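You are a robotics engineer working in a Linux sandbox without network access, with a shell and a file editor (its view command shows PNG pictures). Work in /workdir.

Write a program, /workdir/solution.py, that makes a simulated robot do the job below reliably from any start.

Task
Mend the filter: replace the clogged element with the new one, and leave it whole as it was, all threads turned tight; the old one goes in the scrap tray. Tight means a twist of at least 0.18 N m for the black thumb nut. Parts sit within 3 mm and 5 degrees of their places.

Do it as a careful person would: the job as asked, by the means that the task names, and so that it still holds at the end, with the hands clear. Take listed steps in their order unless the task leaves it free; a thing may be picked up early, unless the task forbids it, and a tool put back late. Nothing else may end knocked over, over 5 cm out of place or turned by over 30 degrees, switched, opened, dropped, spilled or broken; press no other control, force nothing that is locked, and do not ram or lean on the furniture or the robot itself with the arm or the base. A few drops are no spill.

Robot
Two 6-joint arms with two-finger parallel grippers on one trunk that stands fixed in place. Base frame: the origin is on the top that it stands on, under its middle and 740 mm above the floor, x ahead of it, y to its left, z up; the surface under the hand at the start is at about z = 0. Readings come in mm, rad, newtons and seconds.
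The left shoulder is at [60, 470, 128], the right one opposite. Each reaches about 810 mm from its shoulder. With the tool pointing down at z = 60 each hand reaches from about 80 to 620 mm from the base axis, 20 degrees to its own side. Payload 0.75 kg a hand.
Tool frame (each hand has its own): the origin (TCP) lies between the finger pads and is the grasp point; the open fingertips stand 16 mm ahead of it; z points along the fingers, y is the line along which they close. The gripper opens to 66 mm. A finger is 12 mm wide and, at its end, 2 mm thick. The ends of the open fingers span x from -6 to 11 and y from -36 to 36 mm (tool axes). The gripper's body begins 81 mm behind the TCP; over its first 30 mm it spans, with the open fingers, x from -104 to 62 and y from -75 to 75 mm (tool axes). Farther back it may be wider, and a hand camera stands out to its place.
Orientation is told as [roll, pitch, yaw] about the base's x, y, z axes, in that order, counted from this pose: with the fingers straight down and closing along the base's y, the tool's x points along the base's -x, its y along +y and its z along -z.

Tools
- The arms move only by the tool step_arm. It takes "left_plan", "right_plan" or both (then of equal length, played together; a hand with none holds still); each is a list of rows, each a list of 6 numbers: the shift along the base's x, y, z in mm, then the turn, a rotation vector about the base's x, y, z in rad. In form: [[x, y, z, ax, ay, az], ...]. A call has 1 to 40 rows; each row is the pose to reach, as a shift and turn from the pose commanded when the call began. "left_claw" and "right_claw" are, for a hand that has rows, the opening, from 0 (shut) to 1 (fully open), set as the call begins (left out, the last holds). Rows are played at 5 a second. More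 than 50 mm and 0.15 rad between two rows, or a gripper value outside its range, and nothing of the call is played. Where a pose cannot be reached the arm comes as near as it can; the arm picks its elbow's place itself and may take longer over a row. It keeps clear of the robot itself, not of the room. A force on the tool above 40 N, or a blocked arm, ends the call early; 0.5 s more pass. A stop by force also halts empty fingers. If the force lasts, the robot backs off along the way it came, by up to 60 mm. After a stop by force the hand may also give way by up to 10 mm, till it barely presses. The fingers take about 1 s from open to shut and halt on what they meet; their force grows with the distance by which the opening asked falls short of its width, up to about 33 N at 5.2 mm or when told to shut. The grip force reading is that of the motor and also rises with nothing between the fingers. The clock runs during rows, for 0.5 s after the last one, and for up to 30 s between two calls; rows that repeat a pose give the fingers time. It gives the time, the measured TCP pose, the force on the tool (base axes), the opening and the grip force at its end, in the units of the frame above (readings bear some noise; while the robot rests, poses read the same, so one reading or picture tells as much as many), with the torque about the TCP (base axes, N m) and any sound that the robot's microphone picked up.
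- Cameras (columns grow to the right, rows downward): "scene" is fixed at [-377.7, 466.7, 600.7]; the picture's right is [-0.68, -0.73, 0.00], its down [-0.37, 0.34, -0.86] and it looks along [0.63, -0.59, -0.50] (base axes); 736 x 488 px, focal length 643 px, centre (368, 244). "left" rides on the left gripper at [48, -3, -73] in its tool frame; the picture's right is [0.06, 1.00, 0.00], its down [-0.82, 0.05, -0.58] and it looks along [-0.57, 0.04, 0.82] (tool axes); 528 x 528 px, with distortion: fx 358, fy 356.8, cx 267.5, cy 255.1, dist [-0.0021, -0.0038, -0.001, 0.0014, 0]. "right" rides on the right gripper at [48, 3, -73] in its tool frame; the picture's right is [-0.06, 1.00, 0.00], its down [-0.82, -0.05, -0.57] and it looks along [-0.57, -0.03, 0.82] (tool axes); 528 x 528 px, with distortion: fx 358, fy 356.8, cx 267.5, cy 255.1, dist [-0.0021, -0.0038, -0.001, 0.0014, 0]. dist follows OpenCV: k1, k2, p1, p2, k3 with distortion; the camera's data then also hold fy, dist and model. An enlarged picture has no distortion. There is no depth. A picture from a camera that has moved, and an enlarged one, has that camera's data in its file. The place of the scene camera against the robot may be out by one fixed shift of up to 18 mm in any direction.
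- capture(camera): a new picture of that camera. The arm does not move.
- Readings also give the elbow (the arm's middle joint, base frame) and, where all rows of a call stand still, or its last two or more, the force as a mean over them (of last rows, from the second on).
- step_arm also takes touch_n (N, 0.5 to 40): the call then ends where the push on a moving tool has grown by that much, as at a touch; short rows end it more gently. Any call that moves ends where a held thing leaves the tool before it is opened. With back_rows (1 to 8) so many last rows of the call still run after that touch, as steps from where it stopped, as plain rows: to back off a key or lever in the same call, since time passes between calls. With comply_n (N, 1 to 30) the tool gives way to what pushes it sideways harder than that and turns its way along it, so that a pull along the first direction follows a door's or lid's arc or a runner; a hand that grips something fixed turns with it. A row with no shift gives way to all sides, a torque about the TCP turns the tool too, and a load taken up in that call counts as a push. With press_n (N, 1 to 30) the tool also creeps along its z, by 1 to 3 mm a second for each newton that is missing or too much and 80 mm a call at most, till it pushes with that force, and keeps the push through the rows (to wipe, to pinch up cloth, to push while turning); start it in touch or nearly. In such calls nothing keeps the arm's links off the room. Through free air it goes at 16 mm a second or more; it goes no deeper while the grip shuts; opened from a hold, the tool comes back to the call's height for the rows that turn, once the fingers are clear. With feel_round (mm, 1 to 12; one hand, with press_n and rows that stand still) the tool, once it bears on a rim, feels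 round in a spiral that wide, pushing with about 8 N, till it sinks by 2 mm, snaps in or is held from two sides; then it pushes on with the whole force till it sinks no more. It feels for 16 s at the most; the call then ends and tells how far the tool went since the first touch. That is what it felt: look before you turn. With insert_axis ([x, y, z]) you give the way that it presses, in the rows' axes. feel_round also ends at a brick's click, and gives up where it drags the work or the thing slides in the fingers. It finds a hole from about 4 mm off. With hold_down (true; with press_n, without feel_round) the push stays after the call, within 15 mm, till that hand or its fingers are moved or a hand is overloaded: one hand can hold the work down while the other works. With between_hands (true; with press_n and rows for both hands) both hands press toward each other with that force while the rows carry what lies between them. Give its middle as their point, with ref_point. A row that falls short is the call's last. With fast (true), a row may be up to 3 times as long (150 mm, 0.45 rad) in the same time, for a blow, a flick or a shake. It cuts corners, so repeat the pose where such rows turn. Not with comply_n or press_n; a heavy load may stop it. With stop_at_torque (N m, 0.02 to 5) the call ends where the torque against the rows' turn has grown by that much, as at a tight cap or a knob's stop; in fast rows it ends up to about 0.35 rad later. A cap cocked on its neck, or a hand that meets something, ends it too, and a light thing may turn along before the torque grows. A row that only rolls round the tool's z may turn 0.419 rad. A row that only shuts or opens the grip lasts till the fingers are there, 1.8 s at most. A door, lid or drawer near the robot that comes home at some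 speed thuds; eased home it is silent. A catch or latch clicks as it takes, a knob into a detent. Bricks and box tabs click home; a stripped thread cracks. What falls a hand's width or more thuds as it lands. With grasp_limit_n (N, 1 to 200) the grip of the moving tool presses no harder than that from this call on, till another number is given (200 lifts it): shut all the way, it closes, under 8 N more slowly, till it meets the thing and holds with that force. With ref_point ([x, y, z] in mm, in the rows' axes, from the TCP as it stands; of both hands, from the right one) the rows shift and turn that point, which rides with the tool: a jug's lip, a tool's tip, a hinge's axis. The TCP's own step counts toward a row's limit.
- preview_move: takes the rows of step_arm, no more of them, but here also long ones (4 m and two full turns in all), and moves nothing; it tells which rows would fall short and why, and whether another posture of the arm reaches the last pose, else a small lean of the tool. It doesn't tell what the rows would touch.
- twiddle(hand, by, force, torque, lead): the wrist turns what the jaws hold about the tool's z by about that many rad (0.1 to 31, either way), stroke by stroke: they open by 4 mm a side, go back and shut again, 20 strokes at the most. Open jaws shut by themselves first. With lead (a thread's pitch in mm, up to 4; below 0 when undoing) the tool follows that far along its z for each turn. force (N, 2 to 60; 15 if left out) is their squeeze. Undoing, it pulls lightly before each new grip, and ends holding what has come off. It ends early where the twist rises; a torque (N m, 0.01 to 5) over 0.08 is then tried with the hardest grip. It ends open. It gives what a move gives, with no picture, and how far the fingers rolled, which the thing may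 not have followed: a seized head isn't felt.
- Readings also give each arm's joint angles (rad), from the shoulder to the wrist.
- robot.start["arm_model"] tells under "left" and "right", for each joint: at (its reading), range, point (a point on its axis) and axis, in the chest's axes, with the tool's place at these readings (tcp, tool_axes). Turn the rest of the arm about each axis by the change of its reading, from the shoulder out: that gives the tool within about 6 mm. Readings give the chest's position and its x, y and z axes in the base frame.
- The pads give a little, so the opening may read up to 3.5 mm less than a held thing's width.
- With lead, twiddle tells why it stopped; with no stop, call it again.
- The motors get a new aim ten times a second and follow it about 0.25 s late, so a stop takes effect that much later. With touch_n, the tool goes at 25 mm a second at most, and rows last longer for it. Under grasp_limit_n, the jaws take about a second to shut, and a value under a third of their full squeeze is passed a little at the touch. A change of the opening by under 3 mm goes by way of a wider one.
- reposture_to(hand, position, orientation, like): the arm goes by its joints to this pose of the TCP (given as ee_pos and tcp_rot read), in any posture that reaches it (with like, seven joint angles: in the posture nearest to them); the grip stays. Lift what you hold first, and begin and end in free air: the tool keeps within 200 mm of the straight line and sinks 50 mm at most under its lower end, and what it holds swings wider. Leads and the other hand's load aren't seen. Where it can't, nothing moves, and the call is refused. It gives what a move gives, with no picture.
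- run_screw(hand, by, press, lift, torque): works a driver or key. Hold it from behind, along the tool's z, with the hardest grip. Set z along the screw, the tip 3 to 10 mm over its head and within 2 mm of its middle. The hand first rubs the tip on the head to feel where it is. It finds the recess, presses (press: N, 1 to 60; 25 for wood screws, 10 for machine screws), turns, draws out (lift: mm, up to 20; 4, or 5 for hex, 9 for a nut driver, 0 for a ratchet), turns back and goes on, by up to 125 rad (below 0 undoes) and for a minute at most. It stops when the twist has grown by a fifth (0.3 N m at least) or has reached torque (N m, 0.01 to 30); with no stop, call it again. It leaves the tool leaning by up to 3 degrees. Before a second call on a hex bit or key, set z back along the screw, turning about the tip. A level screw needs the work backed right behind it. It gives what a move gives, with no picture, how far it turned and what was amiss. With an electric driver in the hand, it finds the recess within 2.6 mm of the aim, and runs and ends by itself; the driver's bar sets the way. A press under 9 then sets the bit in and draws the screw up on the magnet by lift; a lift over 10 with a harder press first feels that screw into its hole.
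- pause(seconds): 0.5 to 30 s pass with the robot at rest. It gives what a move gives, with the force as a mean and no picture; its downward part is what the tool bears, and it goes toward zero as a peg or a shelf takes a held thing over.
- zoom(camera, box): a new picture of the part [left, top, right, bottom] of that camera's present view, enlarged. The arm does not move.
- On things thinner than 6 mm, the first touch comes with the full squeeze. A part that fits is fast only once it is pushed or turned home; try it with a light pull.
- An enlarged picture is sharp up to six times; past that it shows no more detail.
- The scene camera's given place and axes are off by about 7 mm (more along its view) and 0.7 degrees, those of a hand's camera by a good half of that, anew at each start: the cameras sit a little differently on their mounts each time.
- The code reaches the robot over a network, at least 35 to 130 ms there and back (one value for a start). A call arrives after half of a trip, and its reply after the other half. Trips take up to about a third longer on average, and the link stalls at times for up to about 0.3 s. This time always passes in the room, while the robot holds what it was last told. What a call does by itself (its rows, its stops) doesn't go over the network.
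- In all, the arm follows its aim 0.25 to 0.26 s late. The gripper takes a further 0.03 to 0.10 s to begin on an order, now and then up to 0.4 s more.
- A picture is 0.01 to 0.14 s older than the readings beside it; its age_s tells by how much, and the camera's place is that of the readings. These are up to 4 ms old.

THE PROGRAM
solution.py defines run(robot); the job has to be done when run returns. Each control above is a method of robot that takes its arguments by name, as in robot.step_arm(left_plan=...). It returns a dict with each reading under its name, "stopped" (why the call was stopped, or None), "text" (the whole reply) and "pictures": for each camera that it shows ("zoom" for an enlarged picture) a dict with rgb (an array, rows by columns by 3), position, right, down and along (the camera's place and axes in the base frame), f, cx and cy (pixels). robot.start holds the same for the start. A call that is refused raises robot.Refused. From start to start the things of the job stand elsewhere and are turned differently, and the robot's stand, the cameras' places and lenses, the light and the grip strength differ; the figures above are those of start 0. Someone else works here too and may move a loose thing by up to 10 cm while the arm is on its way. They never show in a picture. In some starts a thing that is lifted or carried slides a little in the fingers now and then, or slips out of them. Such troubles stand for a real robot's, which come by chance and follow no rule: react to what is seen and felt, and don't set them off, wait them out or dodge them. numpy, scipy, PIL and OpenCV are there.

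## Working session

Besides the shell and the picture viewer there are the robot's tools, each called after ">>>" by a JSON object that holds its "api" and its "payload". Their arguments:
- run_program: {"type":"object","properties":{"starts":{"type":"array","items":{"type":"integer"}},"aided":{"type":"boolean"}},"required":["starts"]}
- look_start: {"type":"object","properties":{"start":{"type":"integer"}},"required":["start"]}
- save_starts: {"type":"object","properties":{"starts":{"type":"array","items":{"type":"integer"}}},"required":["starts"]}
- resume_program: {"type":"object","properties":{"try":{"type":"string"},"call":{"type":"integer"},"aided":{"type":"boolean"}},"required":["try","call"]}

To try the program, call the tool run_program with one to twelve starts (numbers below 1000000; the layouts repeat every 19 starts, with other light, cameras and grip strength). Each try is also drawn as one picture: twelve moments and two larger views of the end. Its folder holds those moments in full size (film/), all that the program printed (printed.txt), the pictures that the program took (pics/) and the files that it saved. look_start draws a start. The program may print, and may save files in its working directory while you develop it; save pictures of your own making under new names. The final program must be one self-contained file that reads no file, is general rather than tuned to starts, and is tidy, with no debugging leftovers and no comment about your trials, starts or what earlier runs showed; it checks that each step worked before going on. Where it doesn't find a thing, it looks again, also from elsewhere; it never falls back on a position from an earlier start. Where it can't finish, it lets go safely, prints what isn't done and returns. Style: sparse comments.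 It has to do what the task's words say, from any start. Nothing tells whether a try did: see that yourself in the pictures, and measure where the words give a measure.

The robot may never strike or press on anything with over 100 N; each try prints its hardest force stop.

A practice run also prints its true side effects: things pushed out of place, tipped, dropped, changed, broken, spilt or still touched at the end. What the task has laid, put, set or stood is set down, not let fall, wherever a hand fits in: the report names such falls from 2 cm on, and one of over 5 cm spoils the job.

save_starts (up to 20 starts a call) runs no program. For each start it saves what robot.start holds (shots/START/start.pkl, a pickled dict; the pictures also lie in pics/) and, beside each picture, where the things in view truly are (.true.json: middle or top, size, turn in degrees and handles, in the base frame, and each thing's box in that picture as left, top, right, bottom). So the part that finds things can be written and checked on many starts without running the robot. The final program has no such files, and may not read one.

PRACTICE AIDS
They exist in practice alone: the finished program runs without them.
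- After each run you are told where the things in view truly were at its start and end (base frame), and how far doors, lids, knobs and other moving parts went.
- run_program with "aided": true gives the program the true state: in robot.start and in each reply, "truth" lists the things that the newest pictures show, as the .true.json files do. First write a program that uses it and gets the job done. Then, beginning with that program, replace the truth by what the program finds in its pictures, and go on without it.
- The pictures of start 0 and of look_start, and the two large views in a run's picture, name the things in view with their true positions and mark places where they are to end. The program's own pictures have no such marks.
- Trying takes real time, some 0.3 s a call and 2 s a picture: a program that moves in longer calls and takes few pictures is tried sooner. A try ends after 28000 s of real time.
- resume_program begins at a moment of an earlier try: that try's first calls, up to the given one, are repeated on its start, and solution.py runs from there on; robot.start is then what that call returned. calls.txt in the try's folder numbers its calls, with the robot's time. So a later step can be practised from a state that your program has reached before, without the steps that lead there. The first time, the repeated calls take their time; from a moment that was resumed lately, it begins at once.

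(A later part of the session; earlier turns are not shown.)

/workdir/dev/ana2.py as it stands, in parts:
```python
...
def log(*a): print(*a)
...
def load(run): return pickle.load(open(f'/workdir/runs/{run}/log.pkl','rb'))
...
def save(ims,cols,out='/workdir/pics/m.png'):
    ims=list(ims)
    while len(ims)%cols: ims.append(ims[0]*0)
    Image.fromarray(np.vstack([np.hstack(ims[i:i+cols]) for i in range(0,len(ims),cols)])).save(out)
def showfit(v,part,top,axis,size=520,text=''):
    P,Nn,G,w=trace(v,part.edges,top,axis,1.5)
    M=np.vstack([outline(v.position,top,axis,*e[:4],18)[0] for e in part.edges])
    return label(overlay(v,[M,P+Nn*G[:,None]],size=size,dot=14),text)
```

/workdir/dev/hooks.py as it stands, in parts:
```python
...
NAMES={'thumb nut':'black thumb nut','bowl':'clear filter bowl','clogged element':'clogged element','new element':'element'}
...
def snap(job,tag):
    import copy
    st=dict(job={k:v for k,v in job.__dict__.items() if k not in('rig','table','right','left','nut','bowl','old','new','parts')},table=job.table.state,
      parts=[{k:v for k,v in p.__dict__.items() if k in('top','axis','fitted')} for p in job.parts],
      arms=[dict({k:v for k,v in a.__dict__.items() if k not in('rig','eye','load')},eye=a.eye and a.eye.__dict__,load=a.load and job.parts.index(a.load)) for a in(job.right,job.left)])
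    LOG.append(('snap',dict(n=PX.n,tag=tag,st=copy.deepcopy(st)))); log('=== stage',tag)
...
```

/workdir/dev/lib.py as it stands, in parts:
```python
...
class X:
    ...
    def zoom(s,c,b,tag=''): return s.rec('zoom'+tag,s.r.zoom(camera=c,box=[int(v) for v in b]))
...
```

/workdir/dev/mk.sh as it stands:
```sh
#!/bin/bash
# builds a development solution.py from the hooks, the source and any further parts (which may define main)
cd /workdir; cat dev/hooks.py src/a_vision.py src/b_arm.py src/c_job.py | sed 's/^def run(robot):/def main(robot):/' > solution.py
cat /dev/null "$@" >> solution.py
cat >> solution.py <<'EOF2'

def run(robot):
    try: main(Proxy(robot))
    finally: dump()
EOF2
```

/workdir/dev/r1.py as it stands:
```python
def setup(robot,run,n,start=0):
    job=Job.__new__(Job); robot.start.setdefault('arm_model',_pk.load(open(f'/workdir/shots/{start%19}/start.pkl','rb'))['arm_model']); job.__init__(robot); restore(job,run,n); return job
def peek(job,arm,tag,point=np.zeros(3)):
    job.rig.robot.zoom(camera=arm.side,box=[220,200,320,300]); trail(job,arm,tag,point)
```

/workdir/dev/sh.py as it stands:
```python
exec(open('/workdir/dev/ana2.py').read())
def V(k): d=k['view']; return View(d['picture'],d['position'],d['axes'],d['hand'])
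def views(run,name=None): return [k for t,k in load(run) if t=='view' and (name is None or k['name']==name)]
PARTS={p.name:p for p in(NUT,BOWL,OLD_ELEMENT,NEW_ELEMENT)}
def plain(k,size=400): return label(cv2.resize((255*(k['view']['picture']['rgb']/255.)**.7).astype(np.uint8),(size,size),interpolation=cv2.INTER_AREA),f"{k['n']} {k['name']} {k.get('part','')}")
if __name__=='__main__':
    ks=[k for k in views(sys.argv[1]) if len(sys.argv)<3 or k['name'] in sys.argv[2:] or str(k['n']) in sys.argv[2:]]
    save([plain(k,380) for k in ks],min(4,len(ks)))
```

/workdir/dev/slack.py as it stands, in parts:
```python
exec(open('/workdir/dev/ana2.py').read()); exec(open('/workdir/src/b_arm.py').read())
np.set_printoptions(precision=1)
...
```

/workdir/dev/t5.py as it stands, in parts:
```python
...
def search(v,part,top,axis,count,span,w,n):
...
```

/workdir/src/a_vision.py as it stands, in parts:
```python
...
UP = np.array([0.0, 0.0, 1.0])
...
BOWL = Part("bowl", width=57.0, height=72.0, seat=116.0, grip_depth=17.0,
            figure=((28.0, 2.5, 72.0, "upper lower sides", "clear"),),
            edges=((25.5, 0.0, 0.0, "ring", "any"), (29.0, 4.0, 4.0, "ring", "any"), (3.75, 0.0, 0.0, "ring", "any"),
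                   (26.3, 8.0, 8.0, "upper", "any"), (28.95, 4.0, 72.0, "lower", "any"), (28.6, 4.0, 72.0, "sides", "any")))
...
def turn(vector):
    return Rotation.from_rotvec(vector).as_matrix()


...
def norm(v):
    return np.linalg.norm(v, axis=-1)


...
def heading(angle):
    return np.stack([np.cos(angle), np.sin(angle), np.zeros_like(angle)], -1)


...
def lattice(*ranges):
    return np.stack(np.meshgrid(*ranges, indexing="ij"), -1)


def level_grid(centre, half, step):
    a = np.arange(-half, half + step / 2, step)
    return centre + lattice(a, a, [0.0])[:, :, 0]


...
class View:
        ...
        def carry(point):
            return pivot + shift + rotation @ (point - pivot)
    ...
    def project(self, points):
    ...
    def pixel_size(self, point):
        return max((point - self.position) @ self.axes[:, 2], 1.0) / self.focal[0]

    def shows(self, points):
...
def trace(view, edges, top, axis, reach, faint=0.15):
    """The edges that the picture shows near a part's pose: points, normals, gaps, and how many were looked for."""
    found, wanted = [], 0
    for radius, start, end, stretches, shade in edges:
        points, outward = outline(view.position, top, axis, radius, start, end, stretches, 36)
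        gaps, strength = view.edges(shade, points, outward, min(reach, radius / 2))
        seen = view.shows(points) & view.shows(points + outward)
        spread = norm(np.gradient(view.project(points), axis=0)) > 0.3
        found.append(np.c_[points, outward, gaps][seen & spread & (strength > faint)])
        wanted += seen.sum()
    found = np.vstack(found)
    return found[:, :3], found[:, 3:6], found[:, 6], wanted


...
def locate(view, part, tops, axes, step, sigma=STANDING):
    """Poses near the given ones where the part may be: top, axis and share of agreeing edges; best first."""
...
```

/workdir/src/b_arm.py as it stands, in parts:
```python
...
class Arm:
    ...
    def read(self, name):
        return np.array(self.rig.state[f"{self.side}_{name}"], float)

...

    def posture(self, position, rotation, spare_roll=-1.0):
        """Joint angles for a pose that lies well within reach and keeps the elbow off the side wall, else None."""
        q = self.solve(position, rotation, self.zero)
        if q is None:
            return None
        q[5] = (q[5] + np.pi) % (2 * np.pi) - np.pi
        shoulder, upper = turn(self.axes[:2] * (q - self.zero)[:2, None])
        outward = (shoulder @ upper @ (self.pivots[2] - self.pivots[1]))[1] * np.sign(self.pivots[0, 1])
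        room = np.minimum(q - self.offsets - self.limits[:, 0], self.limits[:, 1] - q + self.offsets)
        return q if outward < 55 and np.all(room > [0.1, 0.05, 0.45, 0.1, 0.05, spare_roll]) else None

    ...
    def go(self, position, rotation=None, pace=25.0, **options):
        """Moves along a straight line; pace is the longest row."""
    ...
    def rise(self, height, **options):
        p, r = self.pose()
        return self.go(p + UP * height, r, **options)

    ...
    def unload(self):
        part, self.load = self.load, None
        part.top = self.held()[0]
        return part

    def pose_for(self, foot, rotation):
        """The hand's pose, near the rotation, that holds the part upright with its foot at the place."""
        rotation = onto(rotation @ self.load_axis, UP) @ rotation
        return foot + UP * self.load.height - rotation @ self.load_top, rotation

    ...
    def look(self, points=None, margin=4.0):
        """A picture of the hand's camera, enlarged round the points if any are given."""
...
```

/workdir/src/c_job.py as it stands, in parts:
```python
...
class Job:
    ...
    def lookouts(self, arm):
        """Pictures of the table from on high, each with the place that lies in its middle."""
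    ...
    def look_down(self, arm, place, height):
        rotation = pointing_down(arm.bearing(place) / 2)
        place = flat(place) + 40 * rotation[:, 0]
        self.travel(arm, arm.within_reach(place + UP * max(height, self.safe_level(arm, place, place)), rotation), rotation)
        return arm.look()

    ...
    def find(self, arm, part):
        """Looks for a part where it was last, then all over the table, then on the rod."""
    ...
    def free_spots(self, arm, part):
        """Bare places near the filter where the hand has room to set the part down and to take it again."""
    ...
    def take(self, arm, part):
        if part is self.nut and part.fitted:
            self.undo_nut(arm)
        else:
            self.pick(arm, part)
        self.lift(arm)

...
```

View /workdir/pics/m.png

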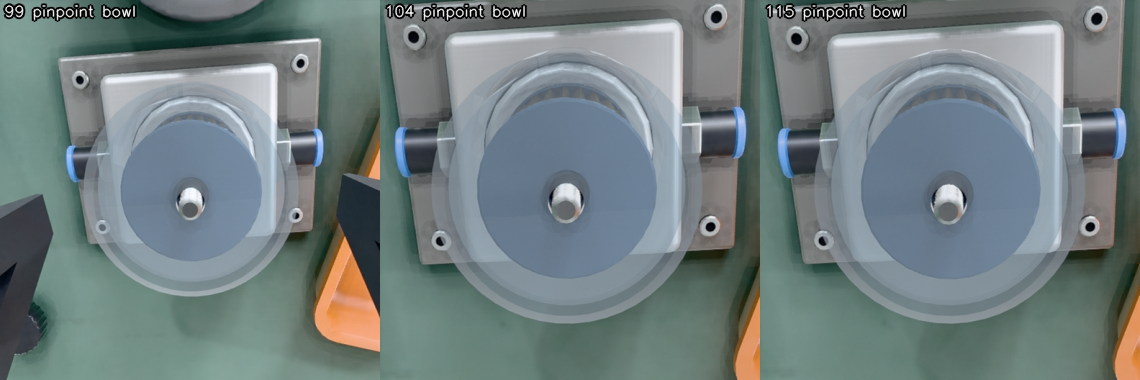

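```bash
cd /workdir; sed -n 100,116p runs/028_start121/calls.txt | cut -c1-220; cat dev/slides.py; cat dev/ana2.py; python3 - <<'EOT'
import pickle
L=pickle.load(open('/workdir/runs/028_start121/log.pkl','rb'))
for t,k in L:
    if t=='step_arm' and 105<=k['n']<=114:
        r=k['res']; print(k['n'],r['t'],r['right_ee_pos'],r['right_opening'],r['right_gripper_force'],r['right_ft_force'],[ (x['centre'],x['tilt']) for x in r.get('truth',[]) if 'bowl' in x['name'] and 'centre' in x], len(k['args']['right_plan']))
        if k['n']==113: print(r['text'][:600])
EOT
```

```text
100 178.0 s step_arm
101 180.7 s step_arm
102 180.7 s zoom
103 182.1 s step_arm
104 183.0 s step_arm
105 184.0 s step_arm
106 185.0 s step_arm
107 185.9 s step_arm
108 186.9 s step_arm
109 188.3 s step_arm
110 192.6 s step_arm
111 193.7 s step_arm
112 196.6 s step_arm
113 198.9 s step_arm
114 199.7 s reposture_to
115 200.5 s reposture_to
116 201.3 s reposture_to
import pickle,sys,glob,numpy as np
np.set_printoptions(suppress=True,linewidth=200,precision=0)
for d in sorted(sum((glob.glob(f'/workdir/runs/{p}*') for p in sys.argv[1:]),[])):
    prev={}
    for t,k in pickle.load(open(d+'/log.pkl','rb')):
        if t not in('step_arm','reposture_to'): continue
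        s=k['res']
        for side in('left','right'):
            p=np.array(s[side+'_ee_pos']); held=s[side+'_gripper_force']>15
            c=[(np.linalg.norm(np.array(x['centre'])-p),x) for x in s.get('truth',[]) if 'centre' in x and abs(x['size'][0]-s[side+'_opening'])<4]
            if side in prev and held:
                c=[(0,x) for x in s.get('truth',[]) if x['name']==prev[side][0]]
            if not held or not c: prev.pop(side,None); continue
            x=min(c,key=lambda a:a[0])[1]; off=np.array(x['centre'])-p
            if side in prev and (abs(off[2]-prev[side][1][2])>4 or abs(x['tilt']-prev[side][3])>4):
                print(d[14:],k['n'],x['name'][:12],'d',off-prev[side][1],'tilt',prev[side][3],x['tilt'],'from',prev[side][2],'to',p,'rows',len(k['args'].get(side+'_plan',[])),'op',s[side+'_opening'],str(s['stopped'])[:30], [l for l in s['text'].split('\n') if 'sound' in l or 'heard' in l])
            prev[side]=(x['name'],off,p,x['tilt'])
import pickle,sys,time,numpy as np
from PIL import Image
np.set_printoptions(suppress=True,linewidth=200,precision=2)
def log(*a): print(*a)
def keep(*a,**k): pass
exec(open('/workdir/src/a_vision.py').read())
def load(run): return pickle.load(open(f'/workdir/runs/{run}/log.pkl','rb'))
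def named(run): return {k['name']:k for t,k in load(run) if t=='view' and 'name' in k}
def oldview(k):
    d=k['view']; return View(d['picture'],d['position']+UP*2,d['axes'],(k['pose'][0]+UP*2,k['pose'][1],float(k['opening'])))
def circle(c,r,n=60):
    return c+r*heading(np.linspace(0,2*np.pi,n,endpoint=False))
def overlay(v,ptsets,box=None,size=520,gamma=.7,dot=16):
    if box is None:
        P=v.project(np.vstack(ptsets)); m=(P.min(0)+P.max(0))/2; h=(P.max(0)-P.min(0)).max()/2+12
    else: m,h=np.array(box[:2]),box[2]
    s=size/(2*h); M=np.array([[s,0,-s*(m[0]-h-.5)-.5],[0,s,-s*(m[1]-h-.5)-.5]])
    im=cv2.warpAffine((255*(v.picture['rgb']/255.)**gamma).astype(np.uint8),M,(size,size),flags=cv2.INTER_CUBIC)
    for k,p in enumerate(ptsets):
        for u in np.clip((v.project(p)-m+h)*s-.5,-9999,9999): cv2.circle(im,(int(u[0]*16),int(u[1]*16)),dot,[(255,0,0),(255,255,0),(0,255,255),(255,0,255),(0,255,0)][k%5],-1,cv2.LINE_AA,4)
    return im
def label(im,t): cv2.putText(im,t,(4,16),0,.5,(0,0,0),3,cv2.LINE_AA); cv2.putText(im,t,(4,16),0,.5,(255,255,255),1,cv2.LINE_AA); return im
def save(ims,cols,out='/workdir/pics/m.png'):
    ims=list(ims)
    while len(ims)%cols: ims.append(ims[0]*0)
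    Image.fromarray(np.vstack([np.hstack(ims[i:i+cols]) for i in range(0,len(ims),cols)])).save(out)
def showfit(v,part,top,axis,size=520,text=''):
    P,Nn,G,w=trace(v,part.edges,top,axis,1.5)
    M=np.vstack([outline(v.position,top,axis,*e[:4],18)[0] for e in part.edges])
    return label(overlay(v,[M,P+Nn*G[:,None]],size=size,dot=14),text)
105 184.0 [156.9, -53.0, 99.1] 65.9 0.1 [0.2, 1.6, -4.9] [([155.0, -60.0, 80.0], 0)] 2
106 185.0 [155.2, -53.0, 101.0] 65.9 0.1 [-0.6, 0.0, -4.4] [([155.0, -60.0, 80.0], 0)] 2
107 185.9 [155.8, -54.0, 98.4] 65.9 0.1 [1.9, 7.5, -0.8] [([155.0, -60.0, 80.0], 0)] 2
108 186.9 [156.1, -54.1, 98.5] 65.9 0.0 [1.0, 2.8, -1.6] [([155.0, -60.0, 80.0], 0)] 2
109 188.3 [156.3, -54.1, 98.7] 56.4 32.6 [1.5, 3.4, 1.4] [([155.0, -61.0, 80.0], 0)] 3
110 192.6 [156.2, -51.6, 193.1] 56.4 32.7 [1.6, 4.7, -2.0] [([154.0, -58.0, 174.0], 0)] 18
111 193.7 [156.3, -51.9, 203.7] 56.4 32.7 [0.9, 5.2, -1.4] [([155.0, -59.0, 185.0], 0)] 1
112 196.6 [199.6, -237.9, 199.5] 56.4 33.0 [2.0, 6.2, 1.4] [([195.0, -242.0, 180.0], 1)] 12
113 198.9 [204.1, -239.5, 144.0] 0.1 25.6 [-1.6, -3.1, -1.6] [([218.0, -203.0, 29.0], 90)] 4
t: 198.9
left_ee_pos: [256.6, 350.1, 284.0]
left_tcp_rot: [-0.005, 0.002, -0.002]
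left_ft_force: [0.2, 0.6, 0.0]
left_moment: [0.0, -0.03, 0.0]
left_opening: 66.2
left_gripper_force: 0.1
left_joint angles: [0.543, -0.408, 0.0, 1.789, 0.005, 1.761, 0.541]
left_elbow: [6.2, 502.2, 424.6]
right_ee_pos: [204.1, -239.5, 144.0]
right_tcp_rot: [0.01, -0.038, 0.049]
right_ft_force: [-1.6, -3.1, -1.6]
right_moment: [0.2, -0.05, 0.02]
right_opening: 0.1
right_gripper_force: 25.6
right_joint angles: [1.031, -0.264, 0.0, 2.138, -0.028, 1.237, 0.991]
right_elbow: [48.7, -487.3, 433.7]
right joints allow a 
```

View /workdir/runs/028_start121/film.png

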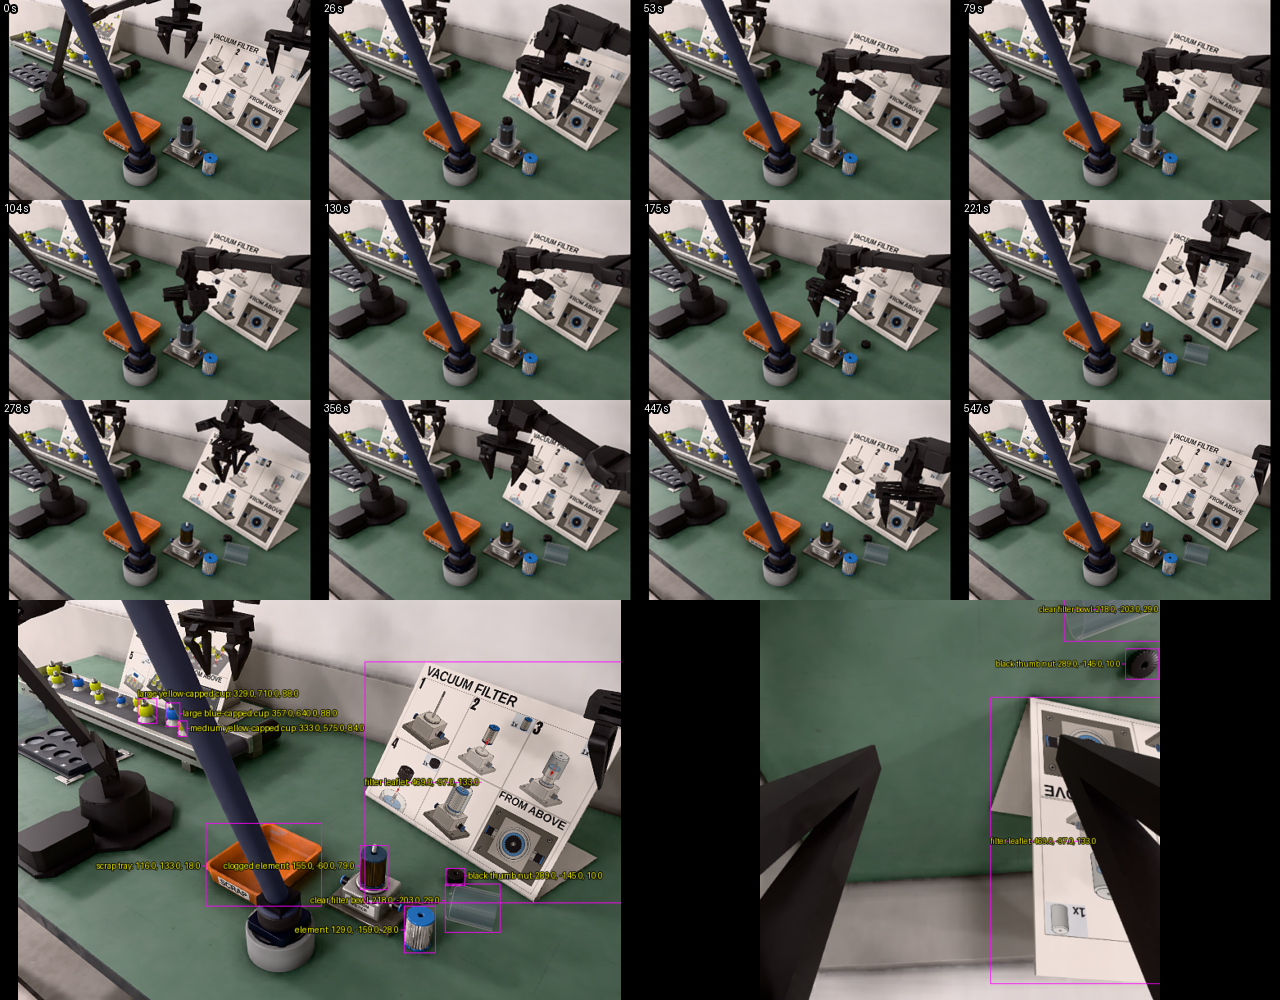

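```bash
cd /workdir; python3 - <<'EOT'
import glob,re,collections,numpy as np
S=collections.defaultdict(list)
for f in sorted(glob.glob('runs/02[5-8]_*/log.txt')):
    for l in open(f):
        m=re.match(r'\[(\d+)\]\s+(pinpoint|load) (thumb nut|bowl|new element|clogged element) (.*)',l)
        if m:
            r=re.search(r'\] (\d\.\d\d)',m[4])
            S[m[2],m[3]].append((float(r[1]) if r else 0,f[5:-8]+':'+m[1]))
for k,v in S.items():
    v=[x for x in v if '028_start120' not in x[1]]
    v.sort(); print(k,len(v),np.percentile([x[0] for x in v],[10,50]),[f'{a} {b[:3]}/{b[9:]}' for a,b in v[:9]])
EOT
python3 dev/slides.py 025 026 027 028 | awk '{print $1,$2,$3,$4,$5,$6,$7,$8,$9,$10,$11,$12,$13,$14}' | cut -c1-100
```

```text
('pinpoint', 'thumb nut') 143 [0.732 0.79 ] ['0 025/3:218', '0 025/3:221', '0 025/3:23', '0 025/3:291', '0 025/9:23', '0 025/9:232', '0 025/9:236', '0 025/9:315', '0.32 026/45:232']
('load', 'thumb nut') 73 [0.8  0.82] ['0 025/3:227', '0 025/3:81', '0 025/9:244', '0 025/9:84', '0.76 027/62:240', '0.79 027/70:240', '0.79 028/68:86', '0.8 026/21:245', '0.8 026/33:96']
('pinpoint', 'bowl') 223 [0.48 0.78] ['0 025/3:189', '0 025/3:193', '0 025/3:213', '0 025/3:93', '0 025/3:95', '0 025/3:97', '0 025/9:101', '0 025/9:202', '0 025/9:205']
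('load', 'bowl') 80 [0.718 0.81 ] ['0 025/3:105', '0 025/3:201', '0 025/9:109', '0 025/9:212', '0.5 026/27:214', '0.62 026/48:202', '0.69 028/64:203', '0.7 027/61:208', '0.72 026/30:105']
('pinpoint', 'clogged element') 105 [0.8  0.84] ['0 025/3:127', '0 025/3:130', '0 025/3:134', '0 025/9:130', '0 025/9:133', '0 025/9:139', '0.78 026/54:142', '0.79 027/61:137', '0.8 026/33:142']
('load', 'clogged element') 39 [0.916 0.95 ] ['0 025/3:143', '0 025/9:152', '0.9 026/33:151', '0.9 026/36:147', '0.92 028/74:149', '0.93 026/27:146', '0.93 027/71:146', '0.93 028/124:165', '0.93 028/64:144']
('pinpoint', 'new element') 107 [0.82 0.92] ['0 025/3:159', '0 025/3:163', '0 025/3:184', '0 025/9:169', '0 025/9:177', '0 025/9:197', '0 027/70:168', '0 027/76:175', '0 027/82:165']
('load', 'new element') 35 [0.94 0.96] ['0 025/3:169', '0 025/9:184', '0.92 028/127:172', '0.94 026/30:180', '0.94 027/67:182', '0.94 027/82:183', '0.95 026/21:178', '0.95 026/24:185', '0.95 026/42:195']
025_start3 199 clear filter d [-0. 2. -6.] tilt 0 1 from [ 372.
026_start27 212 clear filter d [ 3. -4. -5.] tilt 0 1 from [
026_start33 212 clear filter d [-0. -1. -5.] tilt 0 1 from [ 301.
026_start36 109 clear filter d [ 3. -0. -8.] tilt 0 2 from [210.
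027_start82 144 clogged elem d [-2. 3. -5.] tilt 0 3 from [111. -7.
028_start121 113 clear filter d [ 18. 41. -96.] tilt 1 90 from [
028_start122 201 clear filter d [-1. 1. -4.] tilt 0 1 from [ 407.
028_start123 202 clear filter d [ 0. -0. -5.] tilt 1 0 from [
028_start74 107 clear filter d [ 0. -0. -16.] tilt 0 0 from [211.
028_start74 177 element d [-1. 1. -4.] tilt 0 1 from [ 174. -260.
028_start74 209 clear filter d [-0. 1. -5.] tilt 0 2 from [ 344.
```

```bash
cd /workdir; cat > dev/stat.py <<'EOT'
import glob,re,collections,sys,numpy as np
S=collections.defaultdict(list)
for f in sorted(sum((glob.glob(f'/workdir/runs/{p}*/log.txt') for p in sys.argv[1:]),[])):
    for l in open(f):
        m=re.match(r'\[(\d+)\]\s+(pinpoint|load) (thumb nut|bowl|new element|clogged element) (.*)',l)
        if m:
            r=re.search(r'\] (\d\.\d\d)',m[4])
            S[m[2],m[3]].append((float(r[1]) if r else 0,f.split('/')[3].replace('_start','/')+':'+m[1]))
for k,v in S.items():
    v.sort(); print(k,len(v),np.percentile([x[0] for x in v],[10,50]).round(2),' '.join(f'{a}@{b}' for a,b in v[:14] if a<.7))
EOT
python3 dev/stat.py 026 027 028
```

```text
('pinpoint', 'thumb nut') 136 [0.76 0.8 ] 0.32@026/45:232
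('load', 'thumb nut') 70 [0.8  0.83] 
('pinpoint', 'bowl') 231 [0.66 0.78] 0.09@026/27:198 0.12@027/71:194 0.14@027/62:196 0.15@027/67:201 0.42@028/121:240 0.42@028/121:290 0.43@028/121:190 0.43@028/121:215 0.43@028/121:265 0.44@028/121:140 0.44@028/121:165 0.48@028/120:109 0.49@028/120:120 0.49@028/120:145
('load', 'bowl') 76 [0.76 0.82] 0.5@026/27:214 0.62@026/48:202 0.69@028/64:203
('pinpoint', 'clogged element') 99 [0.81 0.86] 
('load', 'clogged element') 37 [0.93 0.96] 
('pinpoint', 'new element') 101 [0.83 0.92] 0@027/70:168 0@027/76:175 0@027/82:165
('load', 'new element') 33 [0.94 0.96] 
```

```bash
cd /workdir; cat > dev/t60.py <<'EOT'
import sys; sys.argv=sys.argv[:1]
exec(open('/workdir/dev/sh.py').read().split("if __name__")[0])
ims=[]
for run,ns in (('028_start120',(109,128)),('026_start27',(214,)),('026_start48',(202,)),('028_start121',(140,)),('028_start64',(203,))):
    for k in views(run):
        if k['n'] in ns:
            v=V(k)
            if k['name']=='load':
                r=v.hand[1]; tops=k['top']+lattice(np.arange(-4,5),[0],np.arange(-6,23))[...,None,:]@r.T; axes=turn(np.arange(-3,4)[:,None]*.05*r[:,1])@k['axis']
                f=locate(v,BOWL,tops,axes,1.0,(2,2,2,.03,.03,.03))
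            else: f=locate(v,BOWL,level_grid(k['top'],4,1.0)[...,None,:]+UP*np.arange(-4,13,2)[:,None],UP,1.0)
            t,a,s=f[0]; fine=.12+.3*v.pixel_size(t); o=[]
            for faint in(.25,.15,.08,.04):
                _,_,g,w=trace(v,BOWL.edges,t,a,8*fine,faint); o.append(round(np.sum(abs(g)<2*fine+.1)/w,2))
            print(run,k['n'],*o); ims.append(showfit(v,BOWL,t,a,400,f"{run} {k['n']} {s:.2f}"))
save(ims,3)
EOT
python3 dev/t60.py
```

```text
028_start120 109 0.48 0.48 0.48 0.48
028_start120 128 0.55 0.55 0.55 0.55
026_start27 214 0.75 0.78 0.78 0.78
026_start48 202 0.75 0.75 0.75 0.75
028_start121 140 0.43 0.46 0.53 0.55
028_start64 203 0.69 0.72 0.72 0.72
```

View /workdir/pics/m.png

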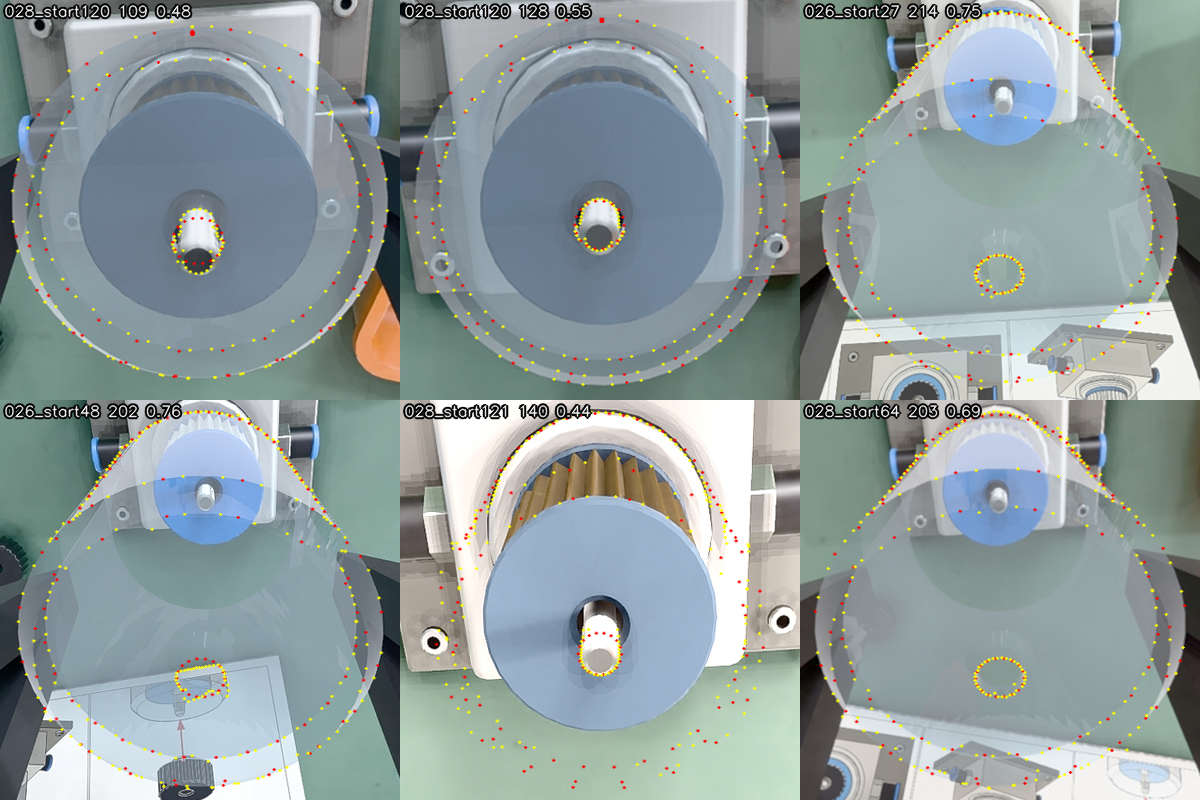

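```bash
cd /workdir; cat > dev/sub.py <<'EOT'
A,B,C='/workdir/src/a_vision.py','/workdir/src/b_arm.py','/workdir/src/c_job.py'
def sub(f,a,b):
    s=open(f).read(); assert s.count(a)==1,(f,a,s.count(a))
    open(f,'w').write(s.replace(a,b))
EOT
python3 - <<'EOT'
exec(open('/workdir/dev/sub.py').read())
sub(A,'''        seen = view.shows(points) & view.shows(points + outward)
        spread = norm(np.gradient(view.project(points), axis=0)) > 0.3
        found.append(np.c_[points, outward, gaps][seen & spread & (strength > faint)])
''','''        spread = norm(np.gradient(view.project(points), axis=0)) > 0.3
        seen = view.shows(points) & view.shows(points + outward) & spread
        found.append(np.c_[points, outward, gaps][seen & (strength > faint)])
''')
sub(B,"spare_roll=-1.0","spare_roll=-np.inf")
EOT
python3 dev/t60.py
cat > dev/drop.py <<'EOT'
def main(robot):
    pass
EOT
grep -n "=== \|grasp\|rotation\| load \|down" runs/028_start121/log.txt | cut -c1-110 | tail -22 | head -14;  grep "=== \|grasp [bnc]\| load " runs/028_start64/log.txt | cut -c1-90
```

```text
028_start120 109 0.71 0.71 0.71 0.71
028_start120 128 0.83 0.83 0.83 0.83
026_start27 214 0.75 0.78 0.78 0.78
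026_start48 202 0.75 0.75 0.75 0.75
028_start121 140 0.43 0.46 0.53 0.55
028_start64 203 0.69 0.72 0.72 0.72
23:[36] grasp thumb nut 28.6
28:[41] grasp thumb nut 28.3
32:[45] grasp thumb nut 28.1
38:[51] grasp thumb nut 28.3
44:[57] grasp thumb nut 28.3
54:[68] grasp thumb nut 28.4
60:[76] grasp thumb nut 28.3
65:[80]    rotation [-13.4 0.1] 0.00
66:[84]    load thumb nut [3.0 -0.0 -1.8] [-1.1 1.1] 0.86 T[ 253 -153  100] tilt 0 yaw -108.0
68:[87]    down [3.0 0.1 0.3] T[ 257 -154   10] tilt 1 yaw -108.0
70:[93] === stage take the thumb nut off
71:[93]    rotation [1.6 -0.0] 0.00
74:[96]    rotation [1.6 -0.0] 0.00
87:[109] grasp bowl 56.4
[22] === stage find the filter
[80]    load thumb nut [1.9 -0.1 1.0] [-1.7 0.4] 0.82 T[ 254 -154   96] tilt 1 yaw -105.0
[89] === stage take the thumb nut off
[100] grasp bowl 56.3
[105]    load bowl [2.6 -0.1 -17.9] [-0.2 0.4] 0.80 T[ 199 -245  123] tilt 0 yaw -90.0
[113] === stage take the bowl off
[123] === stage find the scrap tray
[138] grasp clogged element 38.9
[144]    load clogged element [1.4 0.2 -11.1] [-5.5 0.2] 0.93 T[119 132 130] tilt 0 yaw -7
[155] === stage put the clogged element in the scrap tray
[167] grasp new element 38.8
[172]    load new element [-2.0 0.0 -18.1] [-11.0 0.4] 0.98 T[158 -61 173] tilt 1 yaw 1.0
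[189] === stage fit the new element
[198] grasp bowl 56.3
[203]    load bowl [2.8 -0.2 -18.4] [-0.5 -0.1] 0.69 T[156 -61 184] tilt 0 yaw -90.0
[214] === stage fit the bowl
[228]    load thumb nut [-0.2 -0.2 -2.2] [-0.2 -0.5] 0.82 T[157 -61 157] tilt 0 yaw -90.0
[289] === stage turn the thumb nut tight
```

```bash
cd /workdir; cat > dev/t61.py <<'EOT'
import sys; sys.argv=sys.argv[:1]
exec(open('/workdir/dev/sh.py').read().split("if __name__")[0])
ks=[k for t,k in load('028_start121') if t=='look' and 114<k['n']<141]
for t in ks[0]['truth']:
    if 'bowl' in t['name'] or 'nut' in t['name']: print(t)
save([plain(dict(k,name=''),400) for k in ks[:6]],3)
import pickle
m=pickle.load(open('/workdir/shots/0/start.pkl','rb'))['arm_model']['right']; print(m['range'],m['axis'],m['point'],m['at'])
EOT
python3 dev/t61.py
```

```text
{'name': 'clear filter bowl', 'centre': [218.0, -203.0, 29.0], 'size': [57.0, 57.0, 72.0], 'yaw': 15.0, 'tilt': 90, 'foot_top_z': [-10.0, 68.0]}
{'name': 'black thumb nut', 'centre': [289.0, -145.0, 10.0], 'size': [29.0, 29.0, 19.0], 'yaw': -102.0, 'tilt': 0, 'foot_top_z': [0.0, 19.0]}
[[-3.05433, 3.05433], [-1.81514, 1.22173], [0.0, 0.0], [0.03491, 3.10669], [-3.05433, 3.05433], [-1.8326, 2.19911], [-3.05433, 3.05433]] [[0.0, 0.0, 1.0], [-0.7634, 0.6459, 0.0], [0.0, 0.0, 0.0], [-0.7634, 0.6459, 0.0], [0.6321, 0.7471, 0.2055], [-0.7634, 0.646, -0.0002], [-0.0095, -0.0116, -0.9999]] [[60.0, -470.0, -48.0], [60.0, -470.0, 0.0], [60.0, -470.0, 0.0], [112.9, -407.5, 294.7], [239.3, -258.1, 335.8], [302.5, -183.4, 356.4], [301.5, -184.6, 251.6]] [0.86865, 0.07505, 0.0, 1.28893, -0.00017, 1.79263, 0.86324]
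```

View /workdir/pics/m.png

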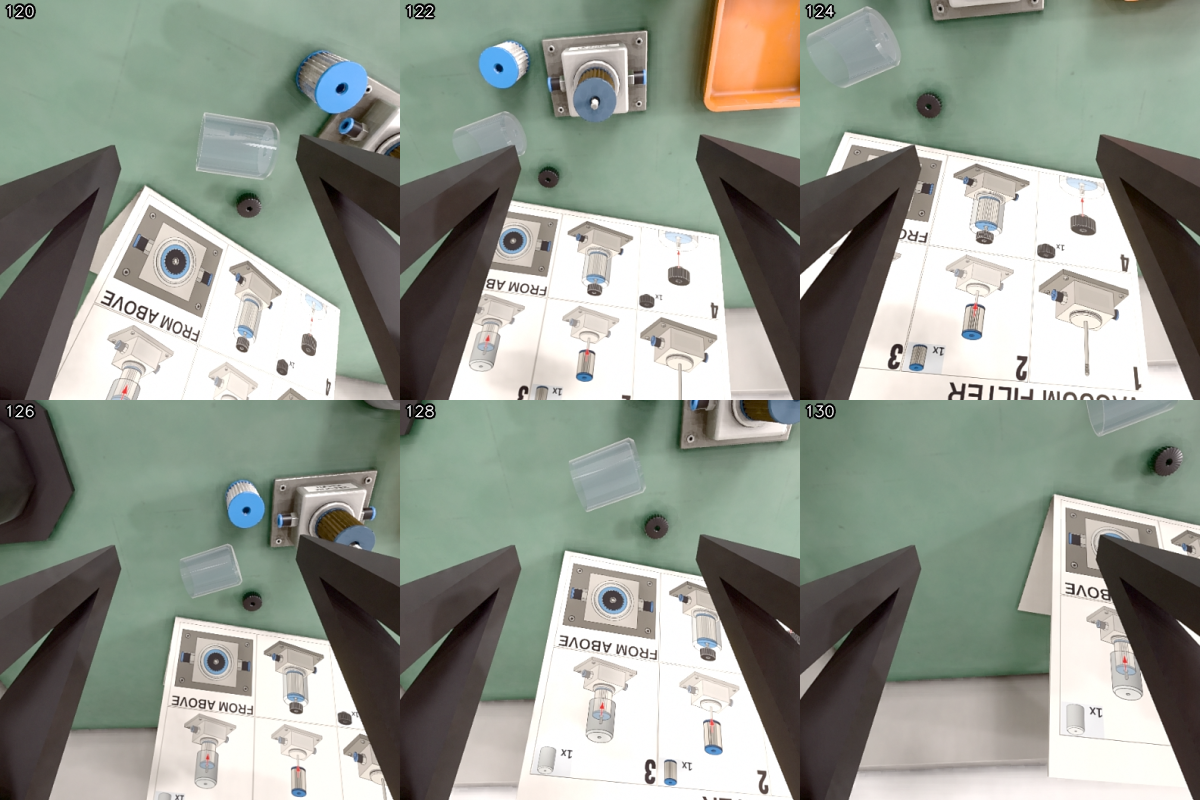

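```bash
cd /workdir; cat > dev/drop.py <<'EOT'
def T(job,part):
    job.rig.robot.zoom(camera='scene',box=[100,50,700,448]); return [t for t in PX.truth if t['name']==NAMES[part.name] and 'centre' in t]
def main(robot):
    run,n,start=RUN
    job=setup(robot,run,n,start); arm=job.right; rng=np.random.default_rng(start)
    for part in ORDER(job):
        for i in range(4):
            try:
                job.find(arm,part); job.take(arm,part)
                spot=next(job.free_spots(arm,part)); rot=job.carry(arm,spot)
                h=[60,100,130,90][i]; p,r=arm.pose_for(spot+UP*h,rot)
                arm.go(p-[15,0,0],turn(heading(rng.uniform(0,6.3))*[.03,.06,.15,.5][i])@r); arm.unload()
                arm.go(p+[15,0,0],pace=5,claw=66); arm.rise(30)
                t=T(job,part); print(part.name,h,spot,[(x['centre'],x['tilt'],x['yaw']) for x in t])
                if not t or t[0]['tilt']>20: break
            except Trouble as e: print(e); break
    snap(job,'dropped'); print('snap',PX.n)
    for v,m in itertools.islice(job.lookouts(arm),5): pass
    for part in ORDER(job):
        for t in T(job,part): job.look_down(arm,np.array(t['centre']),210)
EOT
cat > dev/cfg.py <<'EOT'
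RUN=('028_start64',113,64); ORDER=lambda j:(j.nut,j.new,j.bowl)
EOT
dev/mk.sh dev/r1.py dev/drop.py dev/cfg.py; grep -h "stage take the bowl" runs/028_start{65,68,74,122,123,124,125,126,127}/log.txt
```

```text
[118] === stage take the bowl off
[119] === stage take the bowl off
[118] === stage take the bowl off
[123] === stage take the bowl off
[115] === stage take the bowl off
[126] === stage take the bowl off
[123] === stage take the bowl off
[127] === stage take the bowl off
[115] === stage take the bowl off
```

>>> {"api": "resume_program", "payload": {"try": "028_start64", "call": 113, "aided": true}}

```text
start 64: the program ran to its end; ended at 473 s after 173 calls; force stops 0; side effects: none; picture: runs/029_start64/film.png
truly, at the start (base frame, mm): element middle [129.0, -159.0, 28.0], turned 80.0 degrees; clear filter bowl middle [155.0, -60.0, 80.0], turned -90.0 degrees; black thumb nut middle [155.0, -60.0, 126.0], turned -90.0 degrees; clogged element middle [155.0, -60.0, 79.0], turned -90.0 degrees; scrap tray top [116.0, 133.0, 4.0], turned -90.0 degrees; filter leaflet middle [469.0, -97.0, 133.0], turned -106.0 degrees; scrap tray middle [116.0, 133.0, 18.0], turned -90.0 degrees
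truly, at the end (base frame, mm): element middle [383.0, -328.0, 20.0], turned 29.0 degrees; clear filter bowl middle [225.0, -137.0, 36.0], turned 73.0 degrees; black thumb nut middle [251.0, -176.0, 10.0], turned 68.0 degrees; clogged element middle [155.0, -60.0, 79.0], turned -90.0 degrees; scrap tray top [106.0, 134.0, 4.0], turned -91.0 degrees; small yellow-capped cup middle [361.0, 510.0, 79.0], turned 169.0 degrees; medium yellow-capped cup middle [333.0, 575.0, 84.0], turned 95.0 degrees; filter leaflet middle [498.0, -94.0, 133.0], turned -100.0 degrees; scrap tray middle [106.0, 134.0, 18.0], turned -91.0 degrees
thumb nut 60 [ 280. -110.    0.] [([265.0, -119.0, 10.0], 0, -30.0)]
thumb nut 100 [ 280. -110.    0.] [([265.0, -110.0, 10.0], 0, -29.0)]
thumb nut 130 [ 280. -110.    0.] [([233.0, 130.0, 10.0], 0, -127.0)]
[179] ! searching thumb nut T[233 130  10] tilt 0 yaw -127.0
thumb nut 90 [ 280. -110.    0.] [([238.0, -165.0, 10.0], 180, 62.0)]
new element 60 [ 425. -370.    0.] [([409.0, -358.0, 28.0], 0, 1.0)]
new element 100 [ 425. -370.    0.] [([383.0, -328.0, 20.0], 90, 29.0)]
bowl 60 [ 235. -210.    0.] [([225.0, -137.0, 36.0], 180, 73.0)]
snap 266
```

```bash
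cd /workdir; cat > dev/t61.py <<'EOT'
import sys; run=sys.argv[1]; sys.argv=sys.argv[:1]
exec(open('/workdir/dev/sh.py').read().split("if __name__")[0])
L=load(run); ks=[k for t,k in L if t=='look'][-3:]
save([plain(dict(k,name=''),528)[:400] for k in ks],3)
prev={}
for t,k in L:
    if 'res' in k:
        for x in k['res'].get('truth',[]):
            if 'centre' in x and ('leaf' in x['name'] or 'tray' in x['name']):
                if x['name'] in prev and norm(np.array(x['centre'])-prev[x['name']])>2: print(k['n'],t,x['name'],x['centre'],k['res'].get('right_ee_pos'),k['res'].get('right_tcp_rot'))
                prev[x['name']]=np.array(x['centre'])
EOT
python3 dev/t61.py 029_start64
```

```text
190 step_arm scrap tray [109.0, 133.0, 18.0] [232.4, 133.0, 18.7] [-0.045, -0.29, 1.88]
193 step_arm scrap tray [107.0, 134.0, 18.0] [231.0, 134.0, 16.9] [-0.045, -0.293, 1.89]
223 step_arm filter leaflet [477.0, -101.0, 133.0] [425.6, -368.7, 134.5] [-0.016, -0.237, 0.065]
226 step_arm filter leaflet [483.0, -100.0, 133.0] [438.0, -368.8, 98.8] [0.016, -0.251, 0.051]
232 step_arm filter leaflet [489.0, -97.0, 133.0] [411.8, -355.4, 109.8] [-0.028, -0.03, 0.059]
233 step_arm filter leaflet [493.0, -94.0, 133.0] [412.0, -355.0, 91.2] [-0.026, -0.031, 0.052]
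236 step_arm filter leaflet [496.0, -94.0, 133.0] [412.1, -355.9, 42.7] [-0.022, -0.031, 0.065]
```

View /workdir/pics/m.png

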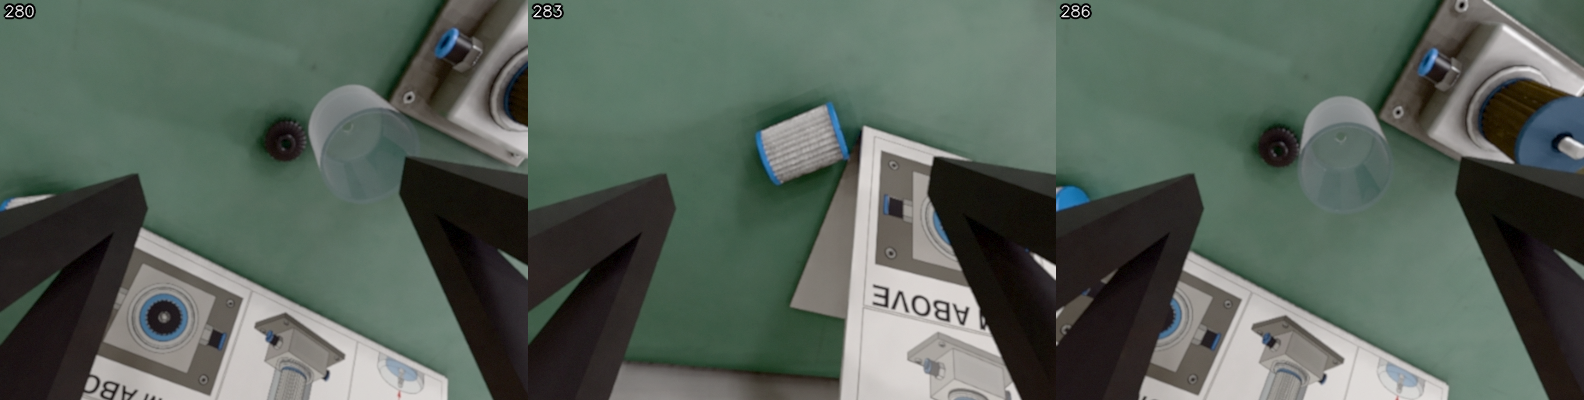

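```bash
cd /workdir; cat > dev/cfg.py <<'EOT'
def main(robot):
    job=setup(robot,'029_start64',266,64); arm=job.right
    for c,r in (([251,-176,10],20),([383,-328,20],40),([225,-137,36],50)):
        c=np.array(c,float); job.look_down(arm,c,170); arm.look(c+lattice(*[(-r,r)]*3).reshape(-1,3),5)
EOT
dev/mk.sh dev/r1.py dev/cfg.py
```

```text
(no output)
```

>>> {"api": "resume_program", "payload": {"try": "029_start64", "call": 266, "aided": true}}

```text
start 64: the program ran to its end; ended at 459 s after 10 calls; force stops 0; side effects: none; picture: runs/030_start64/film.png
truly, at the start (base frame, mm): element middle [129.0, -159.0, 28.0], turned 80.0 degrees; clear filter bowl middle [155.0, -60.0, 80.0], turned -90.0 degrees; black thumb nut middle [155.0, -60.0, 126.0], turned -90.0 degrees; clogged element middle [155.0, -60.0, 79.0], turned -90.0 degrees; scrap tray top [116.0, 133.0, 4.0], turned -90.0 degrees; filter leaflet middle [469.0, -97.0, 133.0], turned -106.0 degrees; scrap tray middle [116.0, 133.0, 18.0], turned -90.0 degrees
truly, at the end (base frame, mm): element middle [398.0, -358.0, 28.0], turned 8.0 degrees; clear filter bowl middle [177.0, -180.0, 29.0], turned -129.0 degrees; black thumb nut middle [263.0, -37.0, 10.0], turned 33.0 degrees; clogged element middle [155.0, -60.0, 79.0], turned -90.0 degrees; scrap tray top [107.0, 134.0, 4.0], turned -91.0 degrees; small yellow-capped cup middle [361.0, 510.0, 79.0], turned 169.0 degrees; filter leaflet middle [498.0, -94.0, 133.0], turned -100.0 degrees; medium yellow-capped cup middle [333.0, 575.0, 84.0], turned 95.0 degrees; scrap tray middle [107.0, 134.0, 18.0], turned -91.0 degrees
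```

```bash
cd /workdir; cat > dev/t61.py <<'EOT'
import sys; run=sys.argv[1]; sys.argv=sys.argv[:1]
exec(open('/workdir/dev/sh.py').read().split("if __name__")[0])
L=load(run); ks=[k for t,k in L if t=='look'][1::2]
save([plain(dict(k,name=''),450) for k in ks],3)
EOT
python3 dev/t61.py 030_start64
```

```text
(no output)
```

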